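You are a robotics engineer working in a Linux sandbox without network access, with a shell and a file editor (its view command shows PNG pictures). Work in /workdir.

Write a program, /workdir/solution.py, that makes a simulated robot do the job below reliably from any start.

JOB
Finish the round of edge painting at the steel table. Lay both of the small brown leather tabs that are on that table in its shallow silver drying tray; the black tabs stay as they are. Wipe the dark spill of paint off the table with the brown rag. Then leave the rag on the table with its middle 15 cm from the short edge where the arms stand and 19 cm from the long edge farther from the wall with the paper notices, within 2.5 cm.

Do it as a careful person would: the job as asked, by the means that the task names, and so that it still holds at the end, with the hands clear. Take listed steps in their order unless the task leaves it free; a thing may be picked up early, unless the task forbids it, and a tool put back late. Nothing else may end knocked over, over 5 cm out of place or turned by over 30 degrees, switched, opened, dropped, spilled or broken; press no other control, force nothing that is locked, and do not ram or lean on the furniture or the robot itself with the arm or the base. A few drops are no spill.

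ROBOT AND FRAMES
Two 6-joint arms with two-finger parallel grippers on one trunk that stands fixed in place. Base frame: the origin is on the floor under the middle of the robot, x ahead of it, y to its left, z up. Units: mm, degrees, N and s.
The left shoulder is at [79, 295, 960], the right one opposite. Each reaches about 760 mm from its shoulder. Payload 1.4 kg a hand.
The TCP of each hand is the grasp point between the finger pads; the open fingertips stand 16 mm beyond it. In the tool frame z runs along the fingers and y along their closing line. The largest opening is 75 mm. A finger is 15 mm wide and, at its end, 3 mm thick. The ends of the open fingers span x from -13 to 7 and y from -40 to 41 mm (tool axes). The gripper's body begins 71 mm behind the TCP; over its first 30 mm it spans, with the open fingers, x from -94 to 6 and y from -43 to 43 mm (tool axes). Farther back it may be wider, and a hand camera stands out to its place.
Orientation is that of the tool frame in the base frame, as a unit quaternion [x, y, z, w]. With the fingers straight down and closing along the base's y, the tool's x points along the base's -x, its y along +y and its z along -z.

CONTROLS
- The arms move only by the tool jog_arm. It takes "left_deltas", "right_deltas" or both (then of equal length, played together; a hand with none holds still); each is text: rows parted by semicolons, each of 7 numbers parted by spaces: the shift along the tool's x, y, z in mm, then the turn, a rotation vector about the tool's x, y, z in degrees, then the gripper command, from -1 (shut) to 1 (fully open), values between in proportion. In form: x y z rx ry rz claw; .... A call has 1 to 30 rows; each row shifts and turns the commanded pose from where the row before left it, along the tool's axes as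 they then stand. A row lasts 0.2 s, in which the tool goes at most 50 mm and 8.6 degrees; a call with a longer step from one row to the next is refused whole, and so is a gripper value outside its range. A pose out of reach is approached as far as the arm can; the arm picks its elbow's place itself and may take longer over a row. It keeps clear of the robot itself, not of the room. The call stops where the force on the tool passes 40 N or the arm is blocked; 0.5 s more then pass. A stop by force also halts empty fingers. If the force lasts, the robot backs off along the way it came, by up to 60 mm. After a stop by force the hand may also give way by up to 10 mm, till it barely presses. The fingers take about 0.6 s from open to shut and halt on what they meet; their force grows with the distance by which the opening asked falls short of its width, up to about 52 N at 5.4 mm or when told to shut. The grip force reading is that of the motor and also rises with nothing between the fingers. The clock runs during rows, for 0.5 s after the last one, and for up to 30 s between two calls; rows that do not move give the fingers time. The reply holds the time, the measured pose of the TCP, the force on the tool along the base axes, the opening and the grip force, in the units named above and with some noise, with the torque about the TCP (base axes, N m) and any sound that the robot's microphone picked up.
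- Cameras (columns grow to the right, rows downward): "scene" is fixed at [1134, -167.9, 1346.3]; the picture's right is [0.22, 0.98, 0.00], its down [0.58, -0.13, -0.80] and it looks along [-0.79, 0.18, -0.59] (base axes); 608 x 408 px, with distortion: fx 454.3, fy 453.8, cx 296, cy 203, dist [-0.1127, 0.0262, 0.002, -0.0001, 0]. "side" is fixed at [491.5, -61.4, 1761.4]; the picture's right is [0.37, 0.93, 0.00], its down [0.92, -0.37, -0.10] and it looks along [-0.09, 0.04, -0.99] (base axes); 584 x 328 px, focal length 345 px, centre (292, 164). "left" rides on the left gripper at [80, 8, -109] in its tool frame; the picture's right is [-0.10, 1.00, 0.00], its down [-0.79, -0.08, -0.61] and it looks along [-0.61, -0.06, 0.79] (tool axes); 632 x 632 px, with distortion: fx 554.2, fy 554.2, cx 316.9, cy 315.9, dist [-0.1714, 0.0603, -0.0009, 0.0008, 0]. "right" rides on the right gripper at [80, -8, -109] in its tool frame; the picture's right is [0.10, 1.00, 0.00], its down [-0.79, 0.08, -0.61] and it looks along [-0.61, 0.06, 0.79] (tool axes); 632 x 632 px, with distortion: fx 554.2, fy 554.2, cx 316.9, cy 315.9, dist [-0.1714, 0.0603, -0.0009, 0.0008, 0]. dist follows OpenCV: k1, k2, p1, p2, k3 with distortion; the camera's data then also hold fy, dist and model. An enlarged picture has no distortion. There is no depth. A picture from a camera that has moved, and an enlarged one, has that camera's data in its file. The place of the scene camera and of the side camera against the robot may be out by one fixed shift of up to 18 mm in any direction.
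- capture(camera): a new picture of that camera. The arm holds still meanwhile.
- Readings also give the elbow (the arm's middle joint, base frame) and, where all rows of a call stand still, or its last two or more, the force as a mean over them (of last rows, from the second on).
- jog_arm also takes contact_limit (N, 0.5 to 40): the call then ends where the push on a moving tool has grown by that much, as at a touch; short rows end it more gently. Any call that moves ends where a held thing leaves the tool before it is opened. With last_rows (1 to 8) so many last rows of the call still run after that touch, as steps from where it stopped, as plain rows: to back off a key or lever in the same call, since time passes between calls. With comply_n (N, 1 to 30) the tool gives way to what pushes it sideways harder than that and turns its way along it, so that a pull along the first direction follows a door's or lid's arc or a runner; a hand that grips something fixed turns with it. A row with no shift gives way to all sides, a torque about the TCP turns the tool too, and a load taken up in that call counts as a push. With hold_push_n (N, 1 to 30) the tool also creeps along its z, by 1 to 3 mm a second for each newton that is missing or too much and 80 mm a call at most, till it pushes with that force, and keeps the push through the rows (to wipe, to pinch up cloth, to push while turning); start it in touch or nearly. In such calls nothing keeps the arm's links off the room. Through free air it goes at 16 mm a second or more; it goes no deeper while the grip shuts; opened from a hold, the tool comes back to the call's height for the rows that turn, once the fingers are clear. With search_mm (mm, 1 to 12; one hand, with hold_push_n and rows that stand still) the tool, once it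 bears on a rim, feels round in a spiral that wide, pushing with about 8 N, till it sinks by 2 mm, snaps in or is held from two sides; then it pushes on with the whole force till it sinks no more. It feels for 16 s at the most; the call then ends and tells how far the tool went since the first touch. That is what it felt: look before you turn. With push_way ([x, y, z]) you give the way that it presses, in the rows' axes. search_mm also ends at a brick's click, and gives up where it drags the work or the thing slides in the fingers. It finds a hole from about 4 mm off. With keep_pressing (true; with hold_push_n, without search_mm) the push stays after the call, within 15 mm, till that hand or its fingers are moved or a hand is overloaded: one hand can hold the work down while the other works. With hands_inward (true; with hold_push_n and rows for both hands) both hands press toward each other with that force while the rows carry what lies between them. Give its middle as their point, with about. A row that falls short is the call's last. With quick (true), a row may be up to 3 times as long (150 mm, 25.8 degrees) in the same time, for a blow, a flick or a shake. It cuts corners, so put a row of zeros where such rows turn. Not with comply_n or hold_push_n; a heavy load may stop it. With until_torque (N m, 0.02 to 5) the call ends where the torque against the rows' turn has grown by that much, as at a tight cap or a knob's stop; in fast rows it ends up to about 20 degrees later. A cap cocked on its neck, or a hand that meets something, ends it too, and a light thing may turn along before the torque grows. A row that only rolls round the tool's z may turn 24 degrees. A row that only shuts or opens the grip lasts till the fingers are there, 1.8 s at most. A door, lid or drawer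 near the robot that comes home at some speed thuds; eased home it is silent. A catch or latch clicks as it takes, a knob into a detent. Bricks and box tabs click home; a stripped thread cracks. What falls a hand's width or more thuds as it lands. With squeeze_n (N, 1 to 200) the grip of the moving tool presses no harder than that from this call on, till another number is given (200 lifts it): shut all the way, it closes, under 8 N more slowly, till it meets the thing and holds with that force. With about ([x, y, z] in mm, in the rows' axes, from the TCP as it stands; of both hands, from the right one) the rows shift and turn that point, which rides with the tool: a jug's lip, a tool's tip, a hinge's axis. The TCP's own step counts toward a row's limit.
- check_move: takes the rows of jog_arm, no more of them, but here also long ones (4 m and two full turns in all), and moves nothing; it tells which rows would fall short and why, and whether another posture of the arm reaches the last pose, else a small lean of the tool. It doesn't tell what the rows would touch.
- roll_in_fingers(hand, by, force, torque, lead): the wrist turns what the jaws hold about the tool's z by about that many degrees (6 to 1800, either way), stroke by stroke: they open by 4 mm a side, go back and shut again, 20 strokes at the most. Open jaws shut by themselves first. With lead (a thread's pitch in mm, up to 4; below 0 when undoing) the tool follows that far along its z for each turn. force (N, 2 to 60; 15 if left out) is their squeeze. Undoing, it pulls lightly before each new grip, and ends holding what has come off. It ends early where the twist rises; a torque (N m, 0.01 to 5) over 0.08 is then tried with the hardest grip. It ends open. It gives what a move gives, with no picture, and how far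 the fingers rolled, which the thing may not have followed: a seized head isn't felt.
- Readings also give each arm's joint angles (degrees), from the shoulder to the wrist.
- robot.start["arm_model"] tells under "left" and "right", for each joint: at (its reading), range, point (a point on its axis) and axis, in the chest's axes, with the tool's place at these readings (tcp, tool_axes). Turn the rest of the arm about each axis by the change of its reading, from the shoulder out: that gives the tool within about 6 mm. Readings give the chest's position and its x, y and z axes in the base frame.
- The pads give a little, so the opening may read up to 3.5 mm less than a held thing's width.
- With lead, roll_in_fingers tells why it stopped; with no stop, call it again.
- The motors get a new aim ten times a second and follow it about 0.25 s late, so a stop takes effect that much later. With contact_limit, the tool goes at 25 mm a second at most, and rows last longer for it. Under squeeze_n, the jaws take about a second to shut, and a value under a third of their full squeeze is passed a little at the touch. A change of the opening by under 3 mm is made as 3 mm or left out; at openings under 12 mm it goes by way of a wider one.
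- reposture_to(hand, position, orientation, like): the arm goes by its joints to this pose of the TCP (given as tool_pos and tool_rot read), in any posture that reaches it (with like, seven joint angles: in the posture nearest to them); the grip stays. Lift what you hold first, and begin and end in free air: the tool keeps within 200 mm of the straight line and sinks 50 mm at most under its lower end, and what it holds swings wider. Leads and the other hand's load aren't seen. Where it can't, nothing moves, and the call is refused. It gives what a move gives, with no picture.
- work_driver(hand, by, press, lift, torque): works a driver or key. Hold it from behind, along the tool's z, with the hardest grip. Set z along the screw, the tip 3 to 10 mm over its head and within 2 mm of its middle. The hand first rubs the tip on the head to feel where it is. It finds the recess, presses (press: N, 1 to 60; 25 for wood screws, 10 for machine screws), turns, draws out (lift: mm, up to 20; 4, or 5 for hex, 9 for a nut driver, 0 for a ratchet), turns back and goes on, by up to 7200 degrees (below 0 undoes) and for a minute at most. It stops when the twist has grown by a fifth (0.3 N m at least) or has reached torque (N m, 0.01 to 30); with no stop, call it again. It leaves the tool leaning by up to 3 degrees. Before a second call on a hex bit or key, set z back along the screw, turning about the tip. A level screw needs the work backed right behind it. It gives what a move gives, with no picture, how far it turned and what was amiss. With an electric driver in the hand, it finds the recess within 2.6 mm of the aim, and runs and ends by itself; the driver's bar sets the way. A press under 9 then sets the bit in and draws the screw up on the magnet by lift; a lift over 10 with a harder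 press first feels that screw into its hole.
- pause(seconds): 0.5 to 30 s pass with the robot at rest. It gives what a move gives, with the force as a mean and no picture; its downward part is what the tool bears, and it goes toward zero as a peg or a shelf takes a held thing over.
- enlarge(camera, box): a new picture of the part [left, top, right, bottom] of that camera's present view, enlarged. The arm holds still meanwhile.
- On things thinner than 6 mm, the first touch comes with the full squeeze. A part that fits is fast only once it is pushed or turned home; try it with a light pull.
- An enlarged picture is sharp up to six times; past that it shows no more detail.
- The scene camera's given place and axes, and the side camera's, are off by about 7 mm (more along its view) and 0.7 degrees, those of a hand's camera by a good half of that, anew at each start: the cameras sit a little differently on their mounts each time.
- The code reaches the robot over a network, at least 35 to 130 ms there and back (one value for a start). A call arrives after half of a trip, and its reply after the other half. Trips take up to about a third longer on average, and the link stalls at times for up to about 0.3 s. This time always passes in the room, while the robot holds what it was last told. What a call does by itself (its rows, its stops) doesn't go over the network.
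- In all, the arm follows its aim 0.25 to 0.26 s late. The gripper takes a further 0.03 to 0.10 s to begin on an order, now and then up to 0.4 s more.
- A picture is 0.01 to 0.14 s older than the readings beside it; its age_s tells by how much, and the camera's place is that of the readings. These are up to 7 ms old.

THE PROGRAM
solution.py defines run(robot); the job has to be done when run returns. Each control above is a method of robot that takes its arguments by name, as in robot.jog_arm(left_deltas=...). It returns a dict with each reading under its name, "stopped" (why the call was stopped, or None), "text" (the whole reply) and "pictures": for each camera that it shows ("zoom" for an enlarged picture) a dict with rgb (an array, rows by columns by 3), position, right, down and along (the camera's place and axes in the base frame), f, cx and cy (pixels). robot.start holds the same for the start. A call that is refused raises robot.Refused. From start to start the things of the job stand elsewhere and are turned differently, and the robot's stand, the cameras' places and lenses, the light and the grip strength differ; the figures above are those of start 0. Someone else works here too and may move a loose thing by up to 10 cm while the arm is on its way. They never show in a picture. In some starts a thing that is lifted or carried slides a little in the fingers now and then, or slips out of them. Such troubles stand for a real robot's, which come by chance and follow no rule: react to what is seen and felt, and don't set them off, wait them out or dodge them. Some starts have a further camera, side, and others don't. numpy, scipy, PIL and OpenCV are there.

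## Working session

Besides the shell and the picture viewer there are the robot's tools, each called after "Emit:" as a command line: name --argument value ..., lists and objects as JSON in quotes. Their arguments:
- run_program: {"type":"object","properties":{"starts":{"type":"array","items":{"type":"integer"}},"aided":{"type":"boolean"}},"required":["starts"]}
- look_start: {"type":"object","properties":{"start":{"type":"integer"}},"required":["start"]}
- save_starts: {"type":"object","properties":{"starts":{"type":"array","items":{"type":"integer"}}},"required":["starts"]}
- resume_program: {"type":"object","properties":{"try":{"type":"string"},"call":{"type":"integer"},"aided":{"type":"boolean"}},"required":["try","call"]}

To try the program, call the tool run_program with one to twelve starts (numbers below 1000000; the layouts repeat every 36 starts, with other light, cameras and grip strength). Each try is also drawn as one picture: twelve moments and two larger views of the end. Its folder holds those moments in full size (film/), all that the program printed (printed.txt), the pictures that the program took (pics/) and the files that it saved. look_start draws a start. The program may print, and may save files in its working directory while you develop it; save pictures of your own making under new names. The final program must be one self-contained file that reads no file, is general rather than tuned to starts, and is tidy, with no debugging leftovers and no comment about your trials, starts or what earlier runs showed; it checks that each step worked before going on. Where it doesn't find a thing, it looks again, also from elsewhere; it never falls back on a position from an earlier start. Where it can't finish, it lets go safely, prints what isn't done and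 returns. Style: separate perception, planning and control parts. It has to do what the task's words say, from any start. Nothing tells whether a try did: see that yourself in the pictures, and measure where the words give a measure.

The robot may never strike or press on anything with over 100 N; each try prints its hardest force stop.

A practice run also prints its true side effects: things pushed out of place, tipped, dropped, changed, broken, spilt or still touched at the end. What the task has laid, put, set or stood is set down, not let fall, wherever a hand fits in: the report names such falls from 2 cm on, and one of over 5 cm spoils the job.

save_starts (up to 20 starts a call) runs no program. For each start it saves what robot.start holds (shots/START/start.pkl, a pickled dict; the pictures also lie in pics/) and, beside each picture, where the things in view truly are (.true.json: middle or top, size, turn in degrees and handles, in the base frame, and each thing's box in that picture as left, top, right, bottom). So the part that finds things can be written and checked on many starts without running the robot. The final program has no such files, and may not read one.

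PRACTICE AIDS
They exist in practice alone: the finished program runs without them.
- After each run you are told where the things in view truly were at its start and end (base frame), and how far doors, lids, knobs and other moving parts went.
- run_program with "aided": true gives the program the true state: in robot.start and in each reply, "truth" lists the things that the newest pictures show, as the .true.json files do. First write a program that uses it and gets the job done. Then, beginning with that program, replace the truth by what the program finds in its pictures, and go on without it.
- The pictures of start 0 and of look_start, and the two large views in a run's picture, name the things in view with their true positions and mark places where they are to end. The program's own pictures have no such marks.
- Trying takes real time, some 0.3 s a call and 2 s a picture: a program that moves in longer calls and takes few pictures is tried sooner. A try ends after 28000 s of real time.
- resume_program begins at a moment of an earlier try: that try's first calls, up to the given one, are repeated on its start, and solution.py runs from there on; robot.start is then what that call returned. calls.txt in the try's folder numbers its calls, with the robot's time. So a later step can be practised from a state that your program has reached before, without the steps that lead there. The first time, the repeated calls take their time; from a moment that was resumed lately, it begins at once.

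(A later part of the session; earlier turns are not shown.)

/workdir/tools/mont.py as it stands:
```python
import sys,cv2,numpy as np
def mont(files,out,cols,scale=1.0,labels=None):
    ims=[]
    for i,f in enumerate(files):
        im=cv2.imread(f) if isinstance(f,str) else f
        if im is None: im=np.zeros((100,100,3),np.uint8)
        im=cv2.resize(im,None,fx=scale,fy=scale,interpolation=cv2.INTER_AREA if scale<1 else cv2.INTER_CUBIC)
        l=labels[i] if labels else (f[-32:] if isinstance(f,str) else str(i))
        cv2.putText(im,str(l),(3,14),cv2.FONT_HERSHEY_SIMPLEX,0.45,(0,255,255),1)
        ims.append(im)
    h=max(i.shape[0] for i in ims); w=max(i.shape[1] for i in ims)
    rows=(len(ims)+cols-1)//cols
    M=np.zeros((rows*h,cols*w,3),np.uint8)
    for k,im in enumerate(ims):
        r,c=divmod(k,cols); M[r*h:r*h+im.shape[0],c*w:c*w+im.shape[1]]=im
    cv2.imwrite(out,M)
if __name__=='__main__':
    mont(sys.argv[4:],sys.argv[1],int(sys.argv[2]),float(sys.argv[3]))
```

View /workdir/view/a.png

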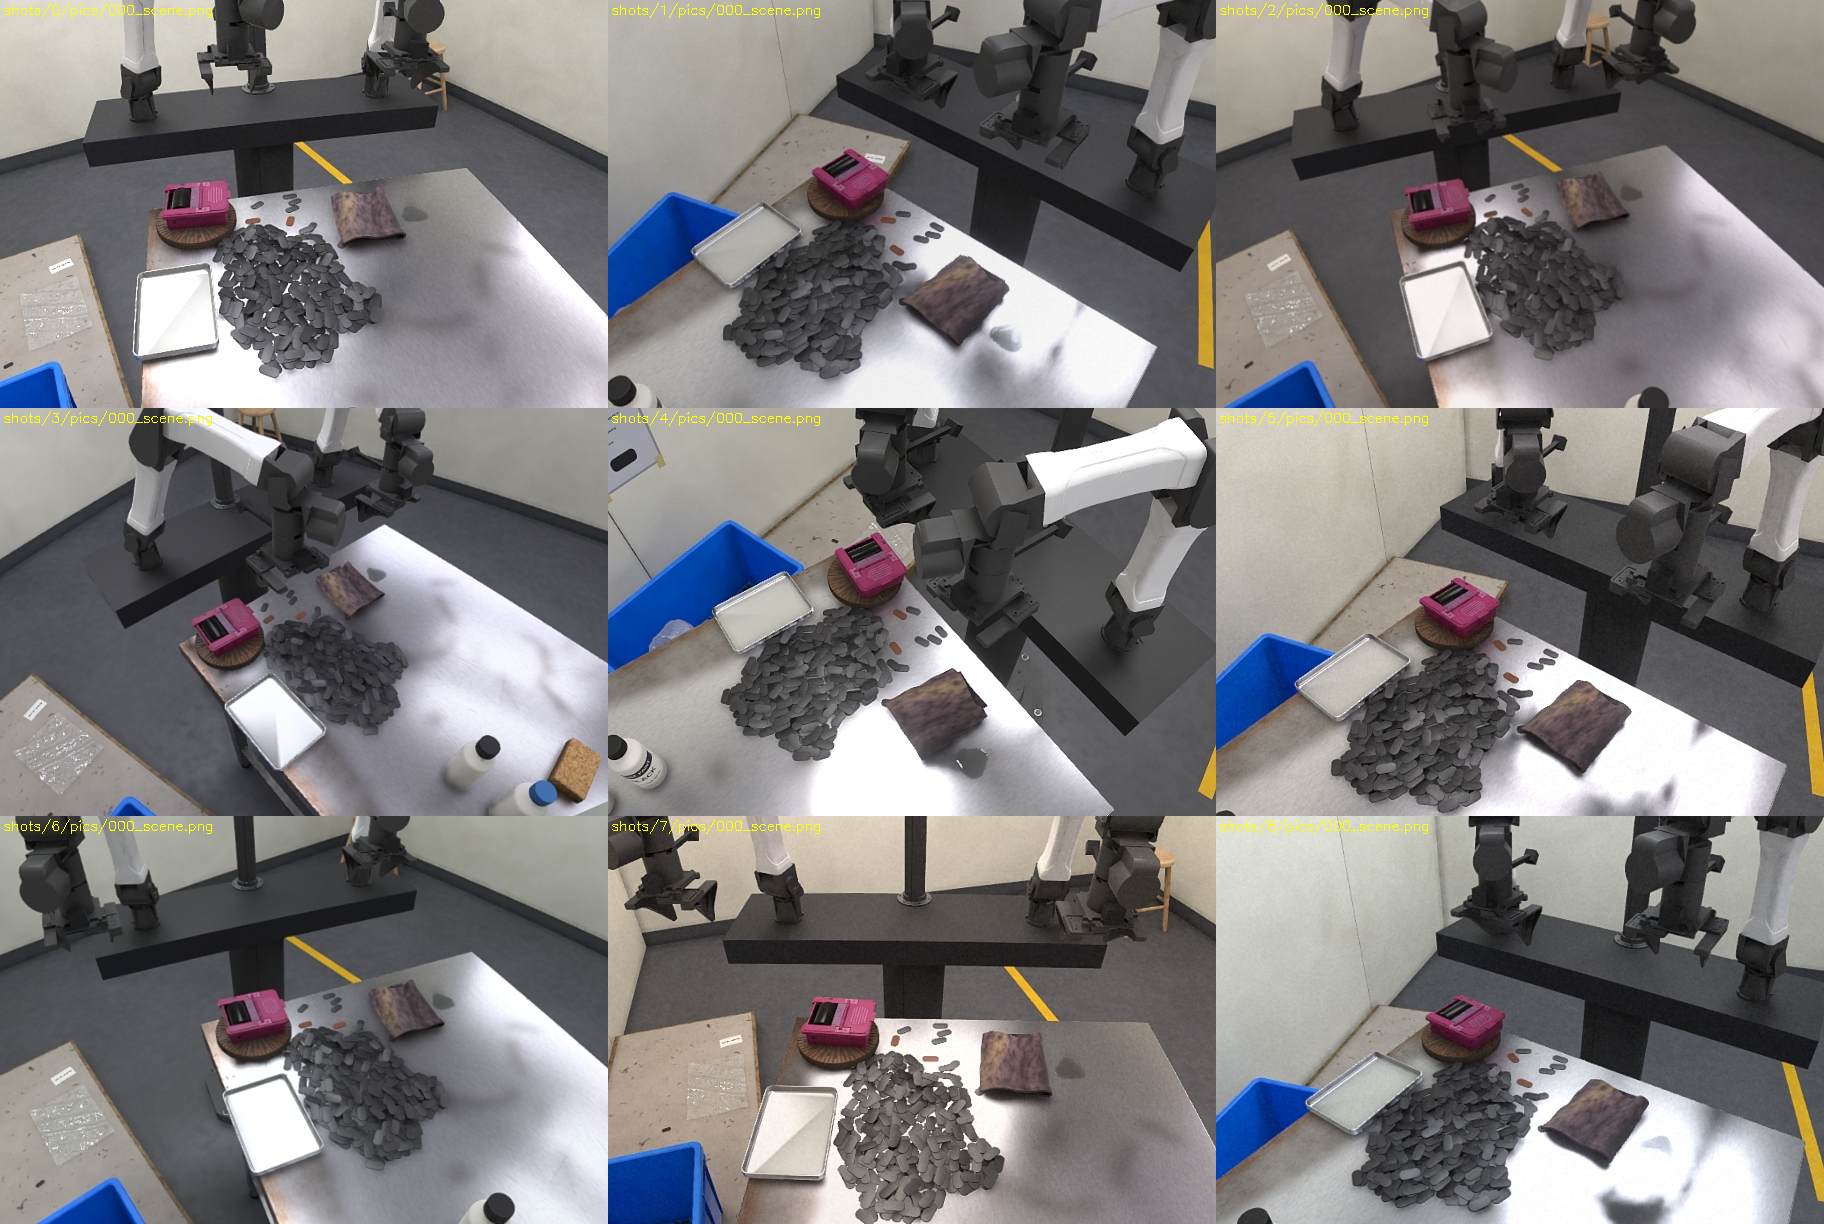

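View /workdir/view/b.png

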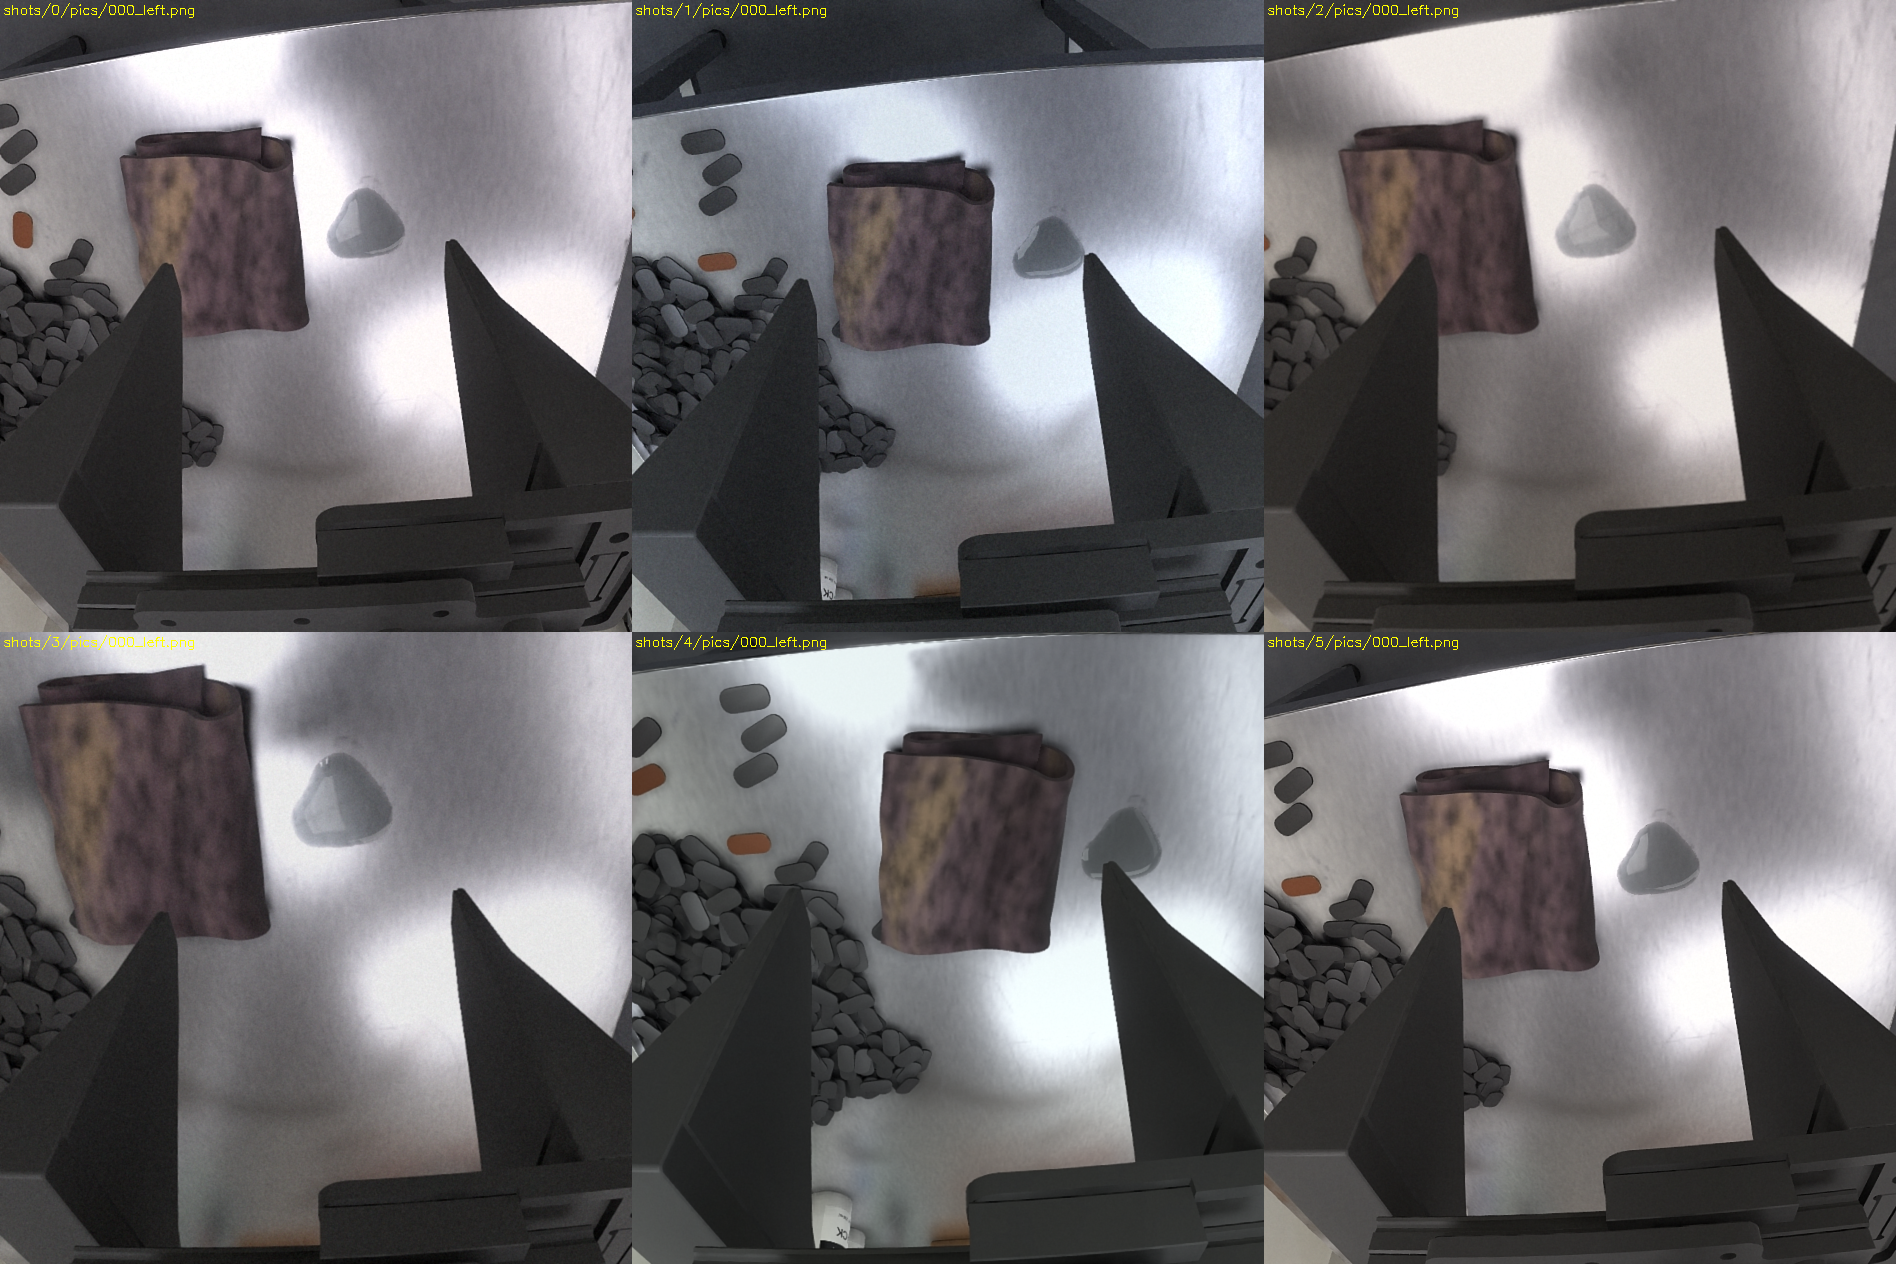

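```bash
cd /workdir; cat > tools/tab.py <<'E'
import pickle,json,numpy as np
for i in range(40):
    s=pickle.load(open(f'shots/{i}/start.pkl','rb'))
    T=json.load(open(f'shots/{i}/pics/000_scene.true.json'))['things']
    tabs=[t for t in T if t['name']=='leather tab']
    g=lambda n:[t for t in T if t['name']==n][0]
    r=g('wiping rag'); tr=g('drying tray')
    print(i,'tabs',[(t['centre'][:2],t['yaw']) for t in tabs[:2]],'tray',tr['centre'],tr['yaw'],'rag',r['centre'],r['top_z'],'box',g('edge paint box')['centre'][:2],g('round bamboo stand')['centre'][:2], 'blk',tabs[3]['centre'][:2])
print()
for i in range(40):
    s=pickle.load(open(f'shots/{i}/start.pkl','rb'))
    p=s['pictures']
    print(i,list(p),s['left_tool_pos'],s['right_tool_pos'],s['chest position'],s['chest axes'][0],p['scene']['position'],p['scene']['f'],p['scene']['rgb'].shape,p['left']['f'],p['left']['rgb'].shape, p['side']['position'] if 'side' in p else None)
names=set()
for i in range(40):
    T=json.load(open(f'shots/{i}/pics/000_scene.true.json'))['things']
    names|={t['name'] for t in T}
print(names)
E
python3 tools/tab.py
```

```text
0 tabs [([392.0, -85.0], -90.0), ([410.0, -10.0], 156.0)] tray [600.0, -245.0, 758.0] 0.0 rag [436.0, 143.0, 760.0] 783.0 box [360.0, -194.0] [374.0, -199.0] blk [324.0, 7.0]
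1 tabs [([373.0, -80.0], -57.0), ([422.0, -15.0], -90.0)] tray [600.0, -245.0, 758.0] 0.0 rag [436.0, 143.0, 760.0] 783.0 box [360.0, -194.0] [374.0, -199.0] blk [324.0, 7.0]
2 tabs [([392.0, -35.0], -90.0), ([416.0, 43.0], -160.0)] tray [600.0, -195.0, 758.0] 0.0 rag [436.0, 193.0, 760.0] 783.0 box [360.0, -144.0] [374.0, -149.0] blk [419.0, -46.0]Traceback (most recent call last):
  File "/workdir/tools/tab.py", line 8, in <module>
    print(i,'tabs',[(t['centre'][:2],t['yaw']) for t in tabs[:2]],'tray',tr['centre'],tr['yaw'],'rag',r['centre'],r['top_z'],'box',g('edge paint box')['centre'][:2],g('round bamboo stand')['centre'][:2], 'blk',tabs[3]['centre'][:2])
                                                                                                                                   ~^^^^^^^^^^^^^^^^^^
  File "/workdir/tools/tab.py", line 6, in <lambda>
    g=lambda n:[t for t in T if t['name']==n][0]
               ~~~~~~~~~~~~~~~~~~~~~~~~~~~~~~^^^
IndexError: list index out of range
```

Emit:
look_start --start 4

```text
t: 0.0
left_tool_pos: [282.8, 177.3, 997.7]
left_tool_rot: [0.002, 1.0, 0.0, 0.002]
left_wrist_force: [-0.9, -0.2, 0.2]
left_wrist_torque: [-0.04, 0.04, 0.01]
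left_finger_gap: 75.0
left_grip_force: 0.1
left_joint angles: [24.8, 4.6, 0.0, 95.7, 79.5, 90.1, 24.6]
left_elbow: [97.9, 283.0, 1223.0]
right_tool_pos: [267.0, -60.8, 1006.9]
right_tool_rot: [-0.001, 1.0, -0.001, 0.003]
right_wrist_force: [0.1, 0.4, 0.4]
right_wrist_torque: [-0.01, 0.01, -0.03]
right_finger_gap: 75.0
right_grip_force: 0.0
right_joint angles: [43.8, 16.7, 0.0, 79.2, 83.8, 90.4, 43.7]
right_elbow: [129.1, -234.1, 1213.0]
chest position: [-0.2, 0.0, 959.9]
chest axes: [[1.0, -0.0002, 0.0], [0.0002, 1.0, 0.0], [0.0, 0.0, 1.0]]
pictures: runs/003_start4/pics/000_scene.png, runs/003_start4/pics/000_right.png, runs/003_start4/pics/000_left.png, runs/003_start4/pics/000_side.png
```

```bash
cd /workdir; cat > tools/tab.py <<'E'
import pickle,json,numpy as np,glob
def things(i):
    out=[]
    for f in sorted(glob.glob(f'shots/{i}/pics/*.true.json')):
        for t in json.load(open(f))['things']:
            if not any(o['name']==t['name'] and o['centre']==t['centre'] for o in out): out.append(t)
    return out
if __name__=='__main__':
  names=set()
  for i in range(40):
    T=things(i); names|={t['name'] for t in T}
    tabs=[t for t in T if t['name']=='leather tab']
    g=lambda n:([t for t in T if t['name']==n]+[dict(centre=[0,0,0],yaw=0,top_z=0)])[0]
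    r=g('wiping rag'); tr=g('drying tray')
    print(i,'tabs',[(t['centre'][:2],t['yaw']) for t in tabs[:2]],'tray',tr['centre'],tr['yaw'],'rag',r['centre'],r['top_z'],'box',g('edge paint box')['centre'][:2],g('round bamboo stand')['centre'][:2])
  print()
  for i in range(40):
    s=pickle.load(open(f'shots/{i}/start.pkl','rb'))
    p=s['pictures']
    print(i,s['left_tool_pos'],s['right_tool_pos'],s['chest position'],p['scene']['position'],p['scene']['f'],p['scene']['rgb'].shape[:2],p['left']['f'],p['left']['rgb'].shape[:2], p['side']['position'] if 'side' in p else None)
  print(names)
E
python3 tools/tab.py
```

```text
0 tabs [([392.0, -85.0], -90.0), ([410.0, -10.0], 156.0)] tray [600.0, -245.0, 758.0] 0.0 rag [436.0, 143.0, 760.0] 783.0 box [360.0, -194.0] [374.0, -199.0]Traceback (most recent call last):
  File "/workdir/tools/tab.py", line 11, in <module>
    T=things(i); names|={t['name'] for t in T}
  File "/workdir/tools/tab.py", line 6, in things
    if not any(o['name']==t['name'] and o['centre']==t['centre'] for o in out): out.append(t)
           ~~~^^^^^^^^^^^^^^^^^^^^^^^^^^^^^^^^^^^^^^^^^^^^^^^^^^^^^^^^^^^^^^^^
  File "/workdir/tools/tab.py", line 6, in <genexpr>
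    if not any(o['name']==t['name'] and o['centre']==t['centre'] for o in out): out.append(t)
                                        ~^^^^^^^^^^
KeyError: 'centre'
```

View /workdir/runs/003_start4/pics/000_scene.png

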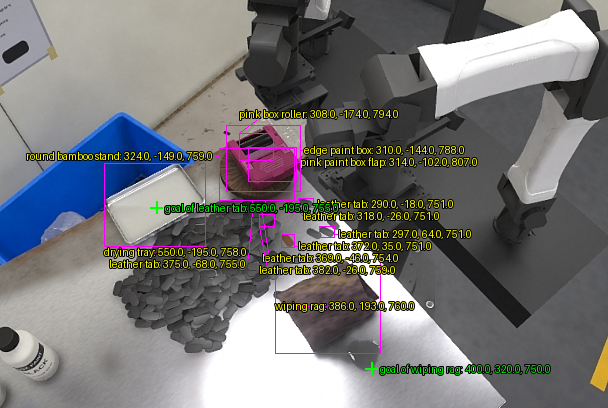

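```bash
cd /workdir; sed -i "s/o\['centre'\]==t\['centre'\]/o.get('centre')==t.get('centre')/" tools/tab.py; python3 tools/tab.py; python3 -c "
import json
for t in json.load(open('shots/1/pics/000_scene.true.json'))['things']: 
    if 'centre' not in t: print(t)
"
```

```text
0 tabs [([392.0, -85.0], -90.0), ([410.0, -10.0], 156.0)] tray [600.0, -245.0, 758.0] 0.0 rag [436.0, 143.0, 760.0] 783.0 box [360.0, -194.0] [374.0, -199.0]
1 tabs [([373.0, -80.0], -57.0), ([422.0, -15.0], -90.0)] tray [600.0, -245.0, 758.0] 0.0 rag [436.0, 143.0, 760.0] 783.0 box [360.0, -194.0] [374.0, -199.0]
2 tabs [([392.0, -35.0], -90.0), ([416.0, 43.0], -160.0)] tray [600.0, -195.0, 758.0] 0.0 rag [436.0, 193.0, 760.0] 783.0 box [360.0, -144.0] [374.0, -149.0]
3 tabs [([329.0, -135.0], 94.0), ([372.0, -65.0], -90.0)] tray [550.0, -295.0, 758.0] 0.0 rag [386.0, 93.0, 760.0] 783.0 box [0, 0] [0, 0]
4 tabs [([318.0, -26.0], -73.0), ([372.0, 35.0], -90.0)] tray [550.0, -195.0, 758.0] 0.0 rag [386.0, 193.0, 760.0] 783.0 box [310.0, -144.0] [324.0, -149.0]
5 tabs [([367.0, -85.0], -106.0), ([422.0, -15.0], -90.0)] tray [600.0, -245.0, 758.0] 0.0 rag [436.0, 143.0, 760.0] 783.0 box [360.0, -194.0] [374.0, -198.0]
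6 tabs [([442.0, -35.0], -90.0), ([472.0, 35.0], -90.0)] tray [650.0, -195.0, 758.0] 0.0 rag [486.0, 193.0, 760.0] 783.0 box [410.0, -144.0] [0, 0]
7 tabs [([372.0, -35.0], 171.0), ([422.0, 35.0], -90.0)] tray [600.0, -195.0, 758.0] 0.0 rag [436.0, 193.0, 760.0] 783.0 box [360.0, -144.0] [0, 0]
8 tabs [([369.0, -74.0], 62.0), ([422.0, -15.0], -90.0)] tray [600.0, -245.0, 758.0] 0.0 rag [436.0, 143.0, 760.0] 783.0 box [360.0, -194.0] [374.0, -199.0]
9 tabs [([372.0, -31.0], -72.0), ([422.0, 35.0], -90.0)] tray [600.0, -195.0, 758.0] 0.0 rag [436.0, 193.0, 760.0] 783.0 box [360.0, -144.0] [374.0, -149.0]
10 tabs [([424.0, -24.0], 59.0), ([457.0, 43.0], 166.0)] tray [650.0, -195.0, 758.0] 0.0 rag [486.0, 193.0, 760.0] 783.0 box [410.0, -144.0] [424.0, -149.0]
11 tabs [([428.0, -84.0], -94.0), ([472.0, -15.0], -90.0)] tray [650.0, -245.0, 758.0] 0.0 rag [486.0, 143.0, 760.0] 783.0 box [410.0, -194.0] [424.0, -198.0]
12 tabs [([442.0, -135.0], -90.0), ([466.0, -58.0], 145.0)] tray [650.0, -295.0, 758.0] 0.0 rag [486.0, 93.0, 760.0] 783.0 box [410.0, -244.0] [0, 0]
13 tabs [([342.0, -135.0], -90.0), ([372.0, -65.0], -90.0)] tray [550.0, -295.0, 758.0] 0.0 rag [386.0, 93.0, 760.0] 783.0 box [0, 0] [0, 0]
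14 tabs [([342.0, -85.0], -90.0), ([366.0, -8.0], -145.0)] tray [550.0, -245.0, 758.0] 0.0 rag [386.0, 143.0, 760.0] 783.0 box [310.0, -194.0] [0, 0]
15 tabs [([324.0, -137.0], 134.0), ([372.0, -65.0], -90.0)] tray [550.0, -295.0, 758.0] 0.0 rag [386.0, 93.0, 760.0] 783.0 box [310.0, -244.0] [0, 0]
16 tabs [([392.0, -85.0], -90.0), ([410.0, -7.0], 91.0)] tray [600.0, -245.0, 758.0] 0.0 rag [436.0, 143.0, 760.0] 783.0 box [360.0, -194.0] [374.0, -199.0]
17 tabs [([342.0, -35.0], -90.0), ([372.0, 35.0], -90.0)] tray [550.0, -195.0, 758.0] 0.0 rag [386.0, 193.0, 760.0] 783.0 box [310.0, -144.0] [0, 0]
18 tabs [([323.0, -75.0], -168.0), ([372.0, -15.0], -90.0)] tray [550.0, -245.0, 758.0] 0.0 rag [386.0, 143.0, 760.0] 783.0 box [310.0, -194.0] [0, 0]
19 tabs [([442.0, -85.0], -90.0), ([472.0, -15.0], -90.0)] tray [650.0, -245.0, 758.0] 0.0 rag [486.0, 143.0, 760.0] 783.0 box [410.0, -194.0] [424.0, -198.0]
20 tabs [([442.0, -135.0], -90.0), ([472.0, -65.0], -90.0)] tray [650.0, -295.0, 758.0] 0.0 rag [486.0, 93.0, 760.0] 783.0 box [410.0, -244.0] [0, 0]
21 tabs [([392.0, -135.0], -90.0), ([422.0, -65.0], -90.0)] tray [600.0, -295.0, 758.0] 0.0 rag [436.0, 93.0, 760.0] 783.0 box [360.0, -244.0] [0, 0]
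22 tabs [([392.0, -85.0], -90.0), ([422.0, -15.0], -90.0)] tray [600.0, -245.0, 758.0] 0.0 rag [436.0, 143.0, 760.0] 783.0 box [360.0, -194.0] [0, 0]
23 tabs [([442.0, -85.0], -90.0), ([472.0, -15.0], -90.0)] tray [650.0, -245.0, 758.0] 0.0 rag [486.0, 143.0, 760.0] 783.0 box [0, 0] [0, 0]
24 tabs [([442.0, -135.0], -90.0), ([472.0, -65.0], -90.0)] tray [650.0, -295.0, 758.0] 0.0 rag [486.0, 93.0, 760.0] 783.0 box [410.0, -244.0] [424.0, -249.0]
25 tabs [([392.0, -135.0], -90.0), ([422.0, -65.0], -90.0)] tray [600.0, -295.0, 758.0] 0.0 rag [436.0, 93.0, 760.0] 783.0 box [360.0, -244.0] [374.0, -249.0]
26 tabs [([392.0, -85.0], -90.0), ([422.0, -15.0], -90.0)] tray [600.0, -245.0, 758.0] 0.0 rag [436.0, 143.0, 760.0] 783.0 box [360.0, -194.0] [374.0, -199.0]
27 tabs [([392.0, -135.0], -90.0), ([422.0, -65.0], -90.0)] tray [600.0, -295.0, 758.0] 0.0 rag [436.0, 93.0, 760.0] 783.0 box [360.0, -244.0] [0, 0]
28 tabs [([392.0, -85.0], -90.0), ([422.0, -15.0], -90.0)] tray [600.0, -245.0, 758.0] 0.0 rag [436.0, 143.0, 760.0] 783.0 box [360.0, -194.0] [374.0, -199.0]
29 tabs [([392.0, -135.0], -90.0), ([422.0, -65.0], -90.0)] tray [600.0, -295.0, 758.0] 0.0 rag [436.0, 93.0, 760.0] 783.0 box [360.0, -244.0] [374.0, -249.0]
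30 tabs [([392.0, -85.0], -90.0), ([422.0, -15.0], -90.0)] tray [600.0, -245.0, 758.0] 0.0 rag [436.0, 143.0, 760.0] 783.0 box [360.0, -194.0] [0, 0]
31 tabs [([392.0, -85.0], -90.0), ([422.0, -15.0], -90.0)] tray [600.0, -245.0, 758.0] 0.0 rag [436.0, 143.0, 760.0] 783.0 box [360.0, -194.0] [374.0, -199.0]
32 tabs [([392.0, -85.0], -90.0), ([422.0, -15.0], -90.0)] tray [600.0, -245.0, 758.0] 0.0 rag [436.0, 143.0, 760.0] 783.0 box [360.0, -194.0] [0, 0]
33 tabs [([392.0, -85.0], -90.0), ([422.0, -15.0], -90.0)] tray [600.0, -245.0, 758.0] 0.0 rag [436.0, 143.0, 760.0] 783.0 box [360.0, -194.0] [374.0, -199.0]
34 tabs [([392.0, -85.0], -90.0), ([422.0, -15.0], -90.0)] tray [600.0, -245.0, 758.0] 0.0 rag [436.0, 143.0, 760.0] 783.0 box [360.0, -194.0] [374.0, -199.0]
35 tabs [([392.0, -85.0], -90.0), ([422.0, -15.0], -90.0)] tray [600.0, -245.0, 758.0] 0.0 rag [436.0, 143.0, 760.0] 783.0 box [360.0, -194.0] [374.0, -199.0]
36 tabs [([392.0, -85.0], -90.0), ([410.0, -10.0], 156.0)] tray [600.0, -245.0, 758.0] 0.0 rag [436.0, 143.0, 760.0] 783.0 box [360.0, -194.0] [0, 0]
37 tabs [([373.0, -80.0], -57.0), ([422.0, -15.0], -90.0)] tray [600.0, -245.0, 758.0] 0.0 rag [436.0, 143.0, 760.0] 783.0 box [360.0, -194.0] [0, 0]
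38 tabs [([392.0, -35.0], -90.0), ([416.0, 43.0], -160.0)] tray [600.0, -195.0, 758.0] 0.0 rag [436.0, 193.0, 760.0] 783.0 box [360.0, -144.0] [0, 0]
39 tabs [([329.0, -135.0], 94.0), ([372.0, -65.0], -90.0)] tray [550.0, -295.0, 758.0] 0.0 rag [386.0, 93.0, 760.0] 783.0 box [310.0, -244.0] [0, 0]

0 [329.0, 220.7, 1000.1] [259.6, -88.5, 996.6] [0.1, -0.1, 960.0] [1134.  -167.9 1346.3] 454.3 (408, 608) 554.2 (632, 632) [ 491.5  -61.4 1761.4]
1 [288.7, 167.8, 1012.3] [258.6, -84.1, 994.2] [-0.1, -0.1, 960.0] [ 883.8  389.2 1496.9] 505.2 (408, 608) 554.2 (632, 632) [ 513.   382.7 2047.6]
2 [340.6, 298.8, 994.8] [328.0, -64.7, 941.3] [-0.1, -0.0, 959.9] [1065.2 -226.8 1401.2] 419.4 (408, 608) 554.2 (632, 632) [ 648.3  163.4 1722.1]
3 [347.3, 188.6, 941.2] [370.4, -137.6, 941.3] [0.0, 0.0, 960.0] [ 839.9 -495.1 1483.1] 376.9 (408, 608) 554.2 (632, 632) [ 283.  -121.5 1771.8]
4 [282.8, 177.3, 997.7] [267.0, -60.8, 1006.9] [-0.2, 0.0, 959.9] [ 640.7  445.8 1608.5] 492.1 (408, 608) 554.2 (632, 632) [ 843.8  -11.  2018.6]
5 [332.9, 212.9, 980.1] [264.6, -69.0, 984.0] [-0.1, -0.0, 960.1] [ 942.3  384.1 1447.5] 505.2 (408, 608) 554.2 (632, 632) [ 430.3 -219.6 1749.9]
6 [279.1, 181.6, 1001.3] [291.3, -419.2, 981.5] [0.0, -0.1, 960.0] [1064.9 -335.4 1427.9] 439.6 (408, 608) 554.2 (632, 632) [ 603.6   69.6 1733.8]
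7 [338.0, 300.9, 982.7] [294.9, -415.9, 996.4] [0.1, -0.0, 959.7] [1073.2    8.6 1398.8] 473.2 (408, 608) 554.2 (632, 632) [ 267.5 -114.9 1725.7]
8 [278.6, 182.5, 1014.4] [310.8, -118.1, 985.7] [0.1, -0.0, 960.1] [1020.5  356.1 1378.7] 505.2 (408, 608) 554.2 (632, 632) [ 509.6 -282.7 1725.2]
9 [321.9, 230.0, 996.1] [322.5, -85.9, 941.5] [0.2, 0.1, 960.0] [1027.1 -315.8 1394.1] 409.8 (408, 608) 554.2 (632, 632) [ 577.7  105.5 1750.9]
10 [304.9, 253.6, 1020.0] [290.9, -417.7, 994.4] [-0.1, 0.1, 960.1] [1192.9  -35.5 1313.1] 492.2 (408, 608) 554.2 (632, 632) [ 583.9 -224.  1722.8]
11 [295.4, 155.2, 981.0] [317.1, -99.0, 941.1] [0.1, -0.1, 960.0] [1136.9  149.6 1896.8] 505.2 (408, 608) 554.2 (632, 632) [ 583.   -49.2 1760.7]
12 [306.4, 131.6, 996.0] [311.5, -120.4, 995.0] [-0.1, 0.0, 959.9] [1126.5 -332.3 1388.7] 439.3 (408, 608) 554.2 (632, 632) [ 337.8 -242.  1742.6]
13 [353.6, 173.2, 940.9] [317.7, -97.9, 941.8] [-0.0, 0.1, 960.0] [ 855.5 -422.3 1519.4] 376.7 (408, 608) 554.2 (632, 632) [  88.7  -93.2 1726.6]
14 [318.6, 232.4, 978.0] [351.8, -484.7, 941.2] [0.1, 0.0, 959.7] [ 906.    21.7 1571.8] 474.8 (408, 608) 554.2 (632, 632) [ 266.2 -217.7 1762.1]
15 [351.7, 180.4, 941.4] [303.8, -135.5, 1005.7] [0.2, -0.0, 959.9] [ 967.2 -511.1 1327.1] 412.3 (408, 608) 554.2 (632, 632) [ 708.6  167.  2055.4]
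16 [334.9, 213.5, 974.5] [366.3, -145.6, 941.4] [0.1, 0.1, 960.0] [1435.4    9.8 1548.1] 505.2 (408, 608) 554.2 (632, 632) [ 564.1  247.2 1709. ]
17 [317.2, 236.3, 990.6] [270.0, -42.4, 996.1] [0.1, 0.1, 960.0] [1002.5  368.4 1366.3] 505.2 (408, 608) 554.2 (632, 632) [ 684.   232.7 2054.4]
18 [335.7, 206.8, 988.5] [369.2, -136.1, 941.1] [0.0, -0.1, 960.0] [1076.6  -32.3 1378.9] 493.1 (408, 608) 554.2 (632, 632) [ 611.   181.8 1707.9]
19 [323.7, 225.8, 985.3] [325.4, -71.8, 941.8] [0.1, 0.1, 960.1] [ 841.4  307.9 1604.3] 505.2 (408, 608) 554.2 (632, 632) [ 496.7 -201.9 1745.6]
20 [349.9, 181.8, 940.7] [314.4, -112.1, 942.0] [-0.0, 0.0, 960.0] [1002.9 -473.1 1440.6] 384.8 (408, 608) 554.2 (632, 632) [ 515.4  -22.4 1769.9]
21 [345.8, 191.5, 940.9] [308.1, -129.1, 998.3] [0.0, -0.0, 960.1] [1101.9 -363.6 1330.8] 428.3 (408, 608) 554.2 (632, 632) [ 594.   -38.  1753.8]
22 [351.9, 180.5, 941.3] [268.7, -53.6, 987.9] [0.0, 0.0, 960.0] [1090.7    6.8 1432.1] 499.6 (408, 608) 554.2 (632, 632) [ 497.1 -297.6 1715.1]
23 [351.4, 179.9, 941.2] [349.2, -495.8, 941.8] [-0.1, 0.0, 960.0] [1120.9 -333.5 1437.6] 440.2 (408, 608) 554.2 (632, 632) [ 538.1   47.9 1763.9]
24 [355.1, 170.9, 941.3] [368.9, -140.5, 941.5] [0.0, 0.1, 960.1] [1158.3  235.8 1323.6] 505.2 (408, 608) 554.2 (632, 632) [ 632.5 -204.5 1743.4]
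25 [300.2, 145.0, 974.9] [353.3, -175.2, 941.1] [0.1, -0.0, 960.1] [ 963.3  295.5 1471.7] 507.6 (408, 608) 554.2 (632, 632) [ 381.2  185.6 1736.2]
26 [361.9, 211.8, 968.1] [367.3, -143.2, 941.6] [0.1, -0.0, 959.9] [1104.8  -90.1 1408.9] 462.2 (408, 608) 554.2 (632, 632) [ 594.    -8.8 1746.9]
27 [370.5, 207.8, 941.4] [360.0, -159.5, 941.2] [0.2, 0.1, 960.3] [1446.9  -59.6 1543.7] 505.2 (408, 608) 554.2 (632, 632) [ 513.4  -63.1 1767.1]
28 [345.3, 193.0, 941.5] [366.7, -142.8, 941.4] [-0.1, 0.1, 960.0] [1373.9  274.8 1575.7] 505.2 (408, 608) 554.2 (632, 632) [ 607.9  -22.  1743.9]
29 [359.2, 166.5, 941.5] [301.4, -142.2, 1002.2] [-0.1, -0.0, 960.0] [1449.8   53.8 1528.6] 505.2 (408, 608) 554.2 (632, 632) [ 621.6   13.5 1744.6]
30 [344.1, 240.0, 991.2] [265.4, -62.5, 1000.8] [-0.2, -0.1, 960.0] [ 892.5 -515.9 1415.8] 388.2 (408, 608) 554.2 (632, 632) [ 416.3  -88.4 1763. ]
31 [333.0, 211.8, 969.3] [311.1, -113.4, 985.3] [0.2, 0.1, 959.9] [ 789.4 -382.2 1588.2] 361.2 (408, 608) 554.2 (632, 632) [ 631.8  235.9 1697.1]
32 [343.2, 196.8, 941.3] [321.4, -91.3, 941.0] [-0.2, -0.0, 959.9] [1066.1 -397.6 1312.8] 422.9 (408, 608) 554.2 (632, 632) [ 590.2   33.7 1746.1]
33 [287.5, 168.4, 1019.9] [369.0, -140.1, 941.6] [0.1, 0.1, 960.1] [ 972.7   -2.3 1557.9] 470.7 (408, 608) 554.2 (632, 632) [ 423.4   40.7 1763.7]
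34 [286.3, 171.4, 996.0] [310.7, -118.9, 987.3] [-0.1, 0.1, 960.0] [ 965.9 -624.7 1794.5] 500.8 (408, 608) 554.2 (632, 632) [ 458.3  104.1 1755.7]
35 [293.2, 160.2, 1020.5] [311.4, -114.9, 940.6] [0.2, -0.1, 960.1] [1025.7 -396.9 1373.1] 407.6 (408, 608) 554.2 (632, 632) [ 563.4 -201.4 1733.1]
36 [321.3, 228.1, 940.8] [328.8, -62.3, 941.2] [0.2, 0.0, 960.0] [1177.9 -474.5 1723.9] 505.2 (408, 608) 554.2 (632, 632) [ 552.6 -114.4 1749.4]
37 [344.7, 194.7, 941.2] [266.0, -73.2, 1012.8] [0.0, -0.0, 960.0] [ 975.8  253.2 1493.8] 505.2 (408, 608) 554.2 (632, 632) [ 552.7 -219.9 1735.3]
38 [322.8, 227.4, 993.6] [293.4, -414.0, 974.4] [0.0, 0.0, 960.0] [1055.9  122.7 1413.9] 505.2 (408, 608) 554.2 (632, 632) [ 466.2 -287.8 1705.2]
39 [300.5, 146.2, 980.7] [313.0, -116.2, 970.8] [-0.0, 0.0, 960.0] [ 989.  -259.1 1470. ] 411.3 (408, 608) 554.2 (632, 632) [ 1.8990e+02 -1.1000e+00  1.7587e+03]
{'pink paint box flap', 'pink box roller', 'round bamboo stand', 'steel table', 'drying tray', 'edge paint box', 'leather tab', 'wiping rag'}
{'name': 'steel table', 'top': [930.0, 80.0, 750.0], 'size': [740.0, 1240.0], 'yaw': -90.0}
```

```bash
cd /workdir; cat > tools/pnp.py <<'E'
import pickle,json,numpy as np,cv2
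from scipy.optimize import least_squares
from scipy.spatial.transform import Rotation as Ro
def proj(p,X,R=None,t=None):
    if R is None: R=np.array([p['right'],p['down'],p['along']]); t=np.array(p['position'])
    c=(np.asarray(X,float)-t)@R.T
    x,y=c[...,0]/c[...,2],c[...,1]/c[...,2]
    k1,k2,p1,p2,k3=p.get('dist',np.zeros(5))
    r2=x*x+y*y; g=1+k1*r2+k2*r2**2+k3*r2**3
    xd=x*g+2*p1*x*y+p2*(r2+2*x*x); yd=y*g+p1*(r2+2*y*y)+2*p2*x*y
    return np.stack([p['f']*xd+p['cx'],p.get('fy',p['f'])*yd+p['cy']],-1)
def corners(t):
    s=np.array(t['size'])/2; R=Ro.from_euler('z',t['yaw'],degrees=True).as_matrix()
    return np.array([[a*s[0],b*s[1],c*s[2]] for a in(-1,1) for b in(-1,1) for c in(-1,1)])@R.T+t['centre']
def truepose(p,T):
    L=[t for t in T if 'box' in t and t['name'] in('leather tab','drying tray') and t['tilt']==0]
    if len(L)<3: return None
    R0=np.array([p['right'],p['down'],p['along']]); t0=np.array(p['position'])
    def res(v):
        R=R0@Ro.from_rotvec(v[:3]).as_matrix().T; t=t0+v[3:]
        r=[]
        for th in L:
            u=proj(p,corners(th),R,t); r+=list(np.r_[u.min(0),u.max(0)]-th['box'])
        return np.r_[r,v[3:]/100]
    s=least_squares(res,np.zeros(6),x_scale=[.01]*3+[1]*3,loss='soft_l1')
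    return s.x,np.sqrt(np.mean(s.fun**2)),len(L)
if __name__=='__main__':
  np.set_printoptions(precision=1,suppress=True)
  for cam in('right','scene'):
    for i in range(20):
        p=pickle.load(open(f'shots/{i}/start.pkl','rb'))['pictures'][cam]
        T=json.load(open(f'shots/{i}/pics/000_{cam}.true.json'))['things']
        r=truepose(p,T)
        if r: print(cam,i,np.degrees(r[0][:3]),r[0][3:],round(r[1],2),r[2])
E
python3 tools/pnp.py; python3 tools/mont.py view/b.png 3 1 shots/{2,3,4,10,15,18}/pics/000_right.png
```

```text
right 0 [-0.5 -0.   1.6] [  0.6 -20.3   1.4] 2.05 7
right 1 [1.5 0.3 2. ] [ -4.6 -16.1   6.5] 2.01 7
right 2 [-1.3  1.2 -0.7] [ 5.  -9.2  1.3] 1.72 4
right 3 [-6.4  5.8 -3.2] [25.8 32.2 11. ] 4.52 3
right 4 [-0.8  0.9 -1.9] [ 3.4 -4.6  6.2] 1.75 5
right 5 [-1.3  2.7  1.5] [  1.2 -21.8   4. ] 2.36 7
right 8 [ 1.9 -1.   0.2] [ -9.2 -10.    3.8] 2.15 4
right 9 [-0.6 -2.6  2.4] [-6.  -1.3 -4.4] 1.83 4
right 11 [ 3.8 -5.1 -1.6] [-33.8  -9.4 -14.2] 2.6 7
right 12 [ 3.6 -2.1 -1.6] [ -9.9 -10.7   5.8] 2.04 7
right 13 [ -4.5 -10.8  -0.4] [-58.8  18.1 -17.8] 15.71 6
right 15 [-1.   2.2 -3. ] [ 8.4 -4.7 11.2] 4.25 5
right 16 [1.7 0.8 0.8] [-1.2 -6.8 -2.4] 1.3 3
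right 17 [ 1.7 -2.8  1.6] [-16.3  -1.9   1.2] 1.6 7
right 18 [-0.  -0.4 -2.5] [ 0.4 -0.7 -2. ] 7.27 5
right 19 [-1.3 -1.9  0.1] [-22.4  -7.4 -11. ] 24.82 7
scene 0 [-0.2 -0.2  0.1] [-6.8 13.2 -3.8] 0.7 7
scene 1 [-1.8  1.4  0.3] [ 31.8  42.4 -27.5] 1.0 7
scene 2 [-1.  -0.7  1.2] [-9.6  7.1 13.2] 0.86 4
scene 3 [-2.  -1.8 -0.2] [-13.9  27.3  40.5] 0.67 3
scene 4 [-2.5  1.9  0.8] [ 25.1  39.  -33.6] 1.23 5
scene 5 [-1.8  1.3  1.1] [ -2.9  21.1 -30.9] 1.08 7
scene 6 [-0.   0.8 -0.1] [23.4 12.1  9.7] 1.04 9
scene 7 [ 0.5  0.8 -0.2] [  5.  -17.6  -7.4] 1.6 8
scene 8 [-2.8  0.6  1.1] [ 13.4  36.4 -30. ] 0.96 4
scene 9 [ 0.4 -2.5  0.5] [ -5.2 -11.7  42.9] 0.88 4
scene 10 [0.4 0.4 0.1] [-5.9 -7.3 -6.9] 1.38 8
scene 11 [-0.8  0.5  0.7] [  0.3  41.5 -13.2] 0.68 7
scene 12 [-0.8 -1.2  1.3] [ 8.6  4.5 19.9] 0.72 7
scene 13 [-0.3 -1.3  0.4] [-19.6  14.4  25.1] 0.9 5
scene 14 [-1.1 -0.   0.7] [ 6.2  8.5 -3.8] 1.72 8
scene 15 [-0.9  0.2  0.4] [22.9  4.2 19.5] 1.08 5
scene 16 [-0.5  1.7 -0.5] [ 23.2  -1.2 -21.4] 0.31 3
scene 17 [-0.7  0.7 -0.3] [ -0.9   5.3 -20.7] 0.85 7
scene 18 [-0.1 -0.5 -0. ] [ -2.4 -11.9  -7.9] 0.53 4
scene 19 [-3.7  1.2  1.3] [ 30.3  62.8 -44.3] 1.19 7
```

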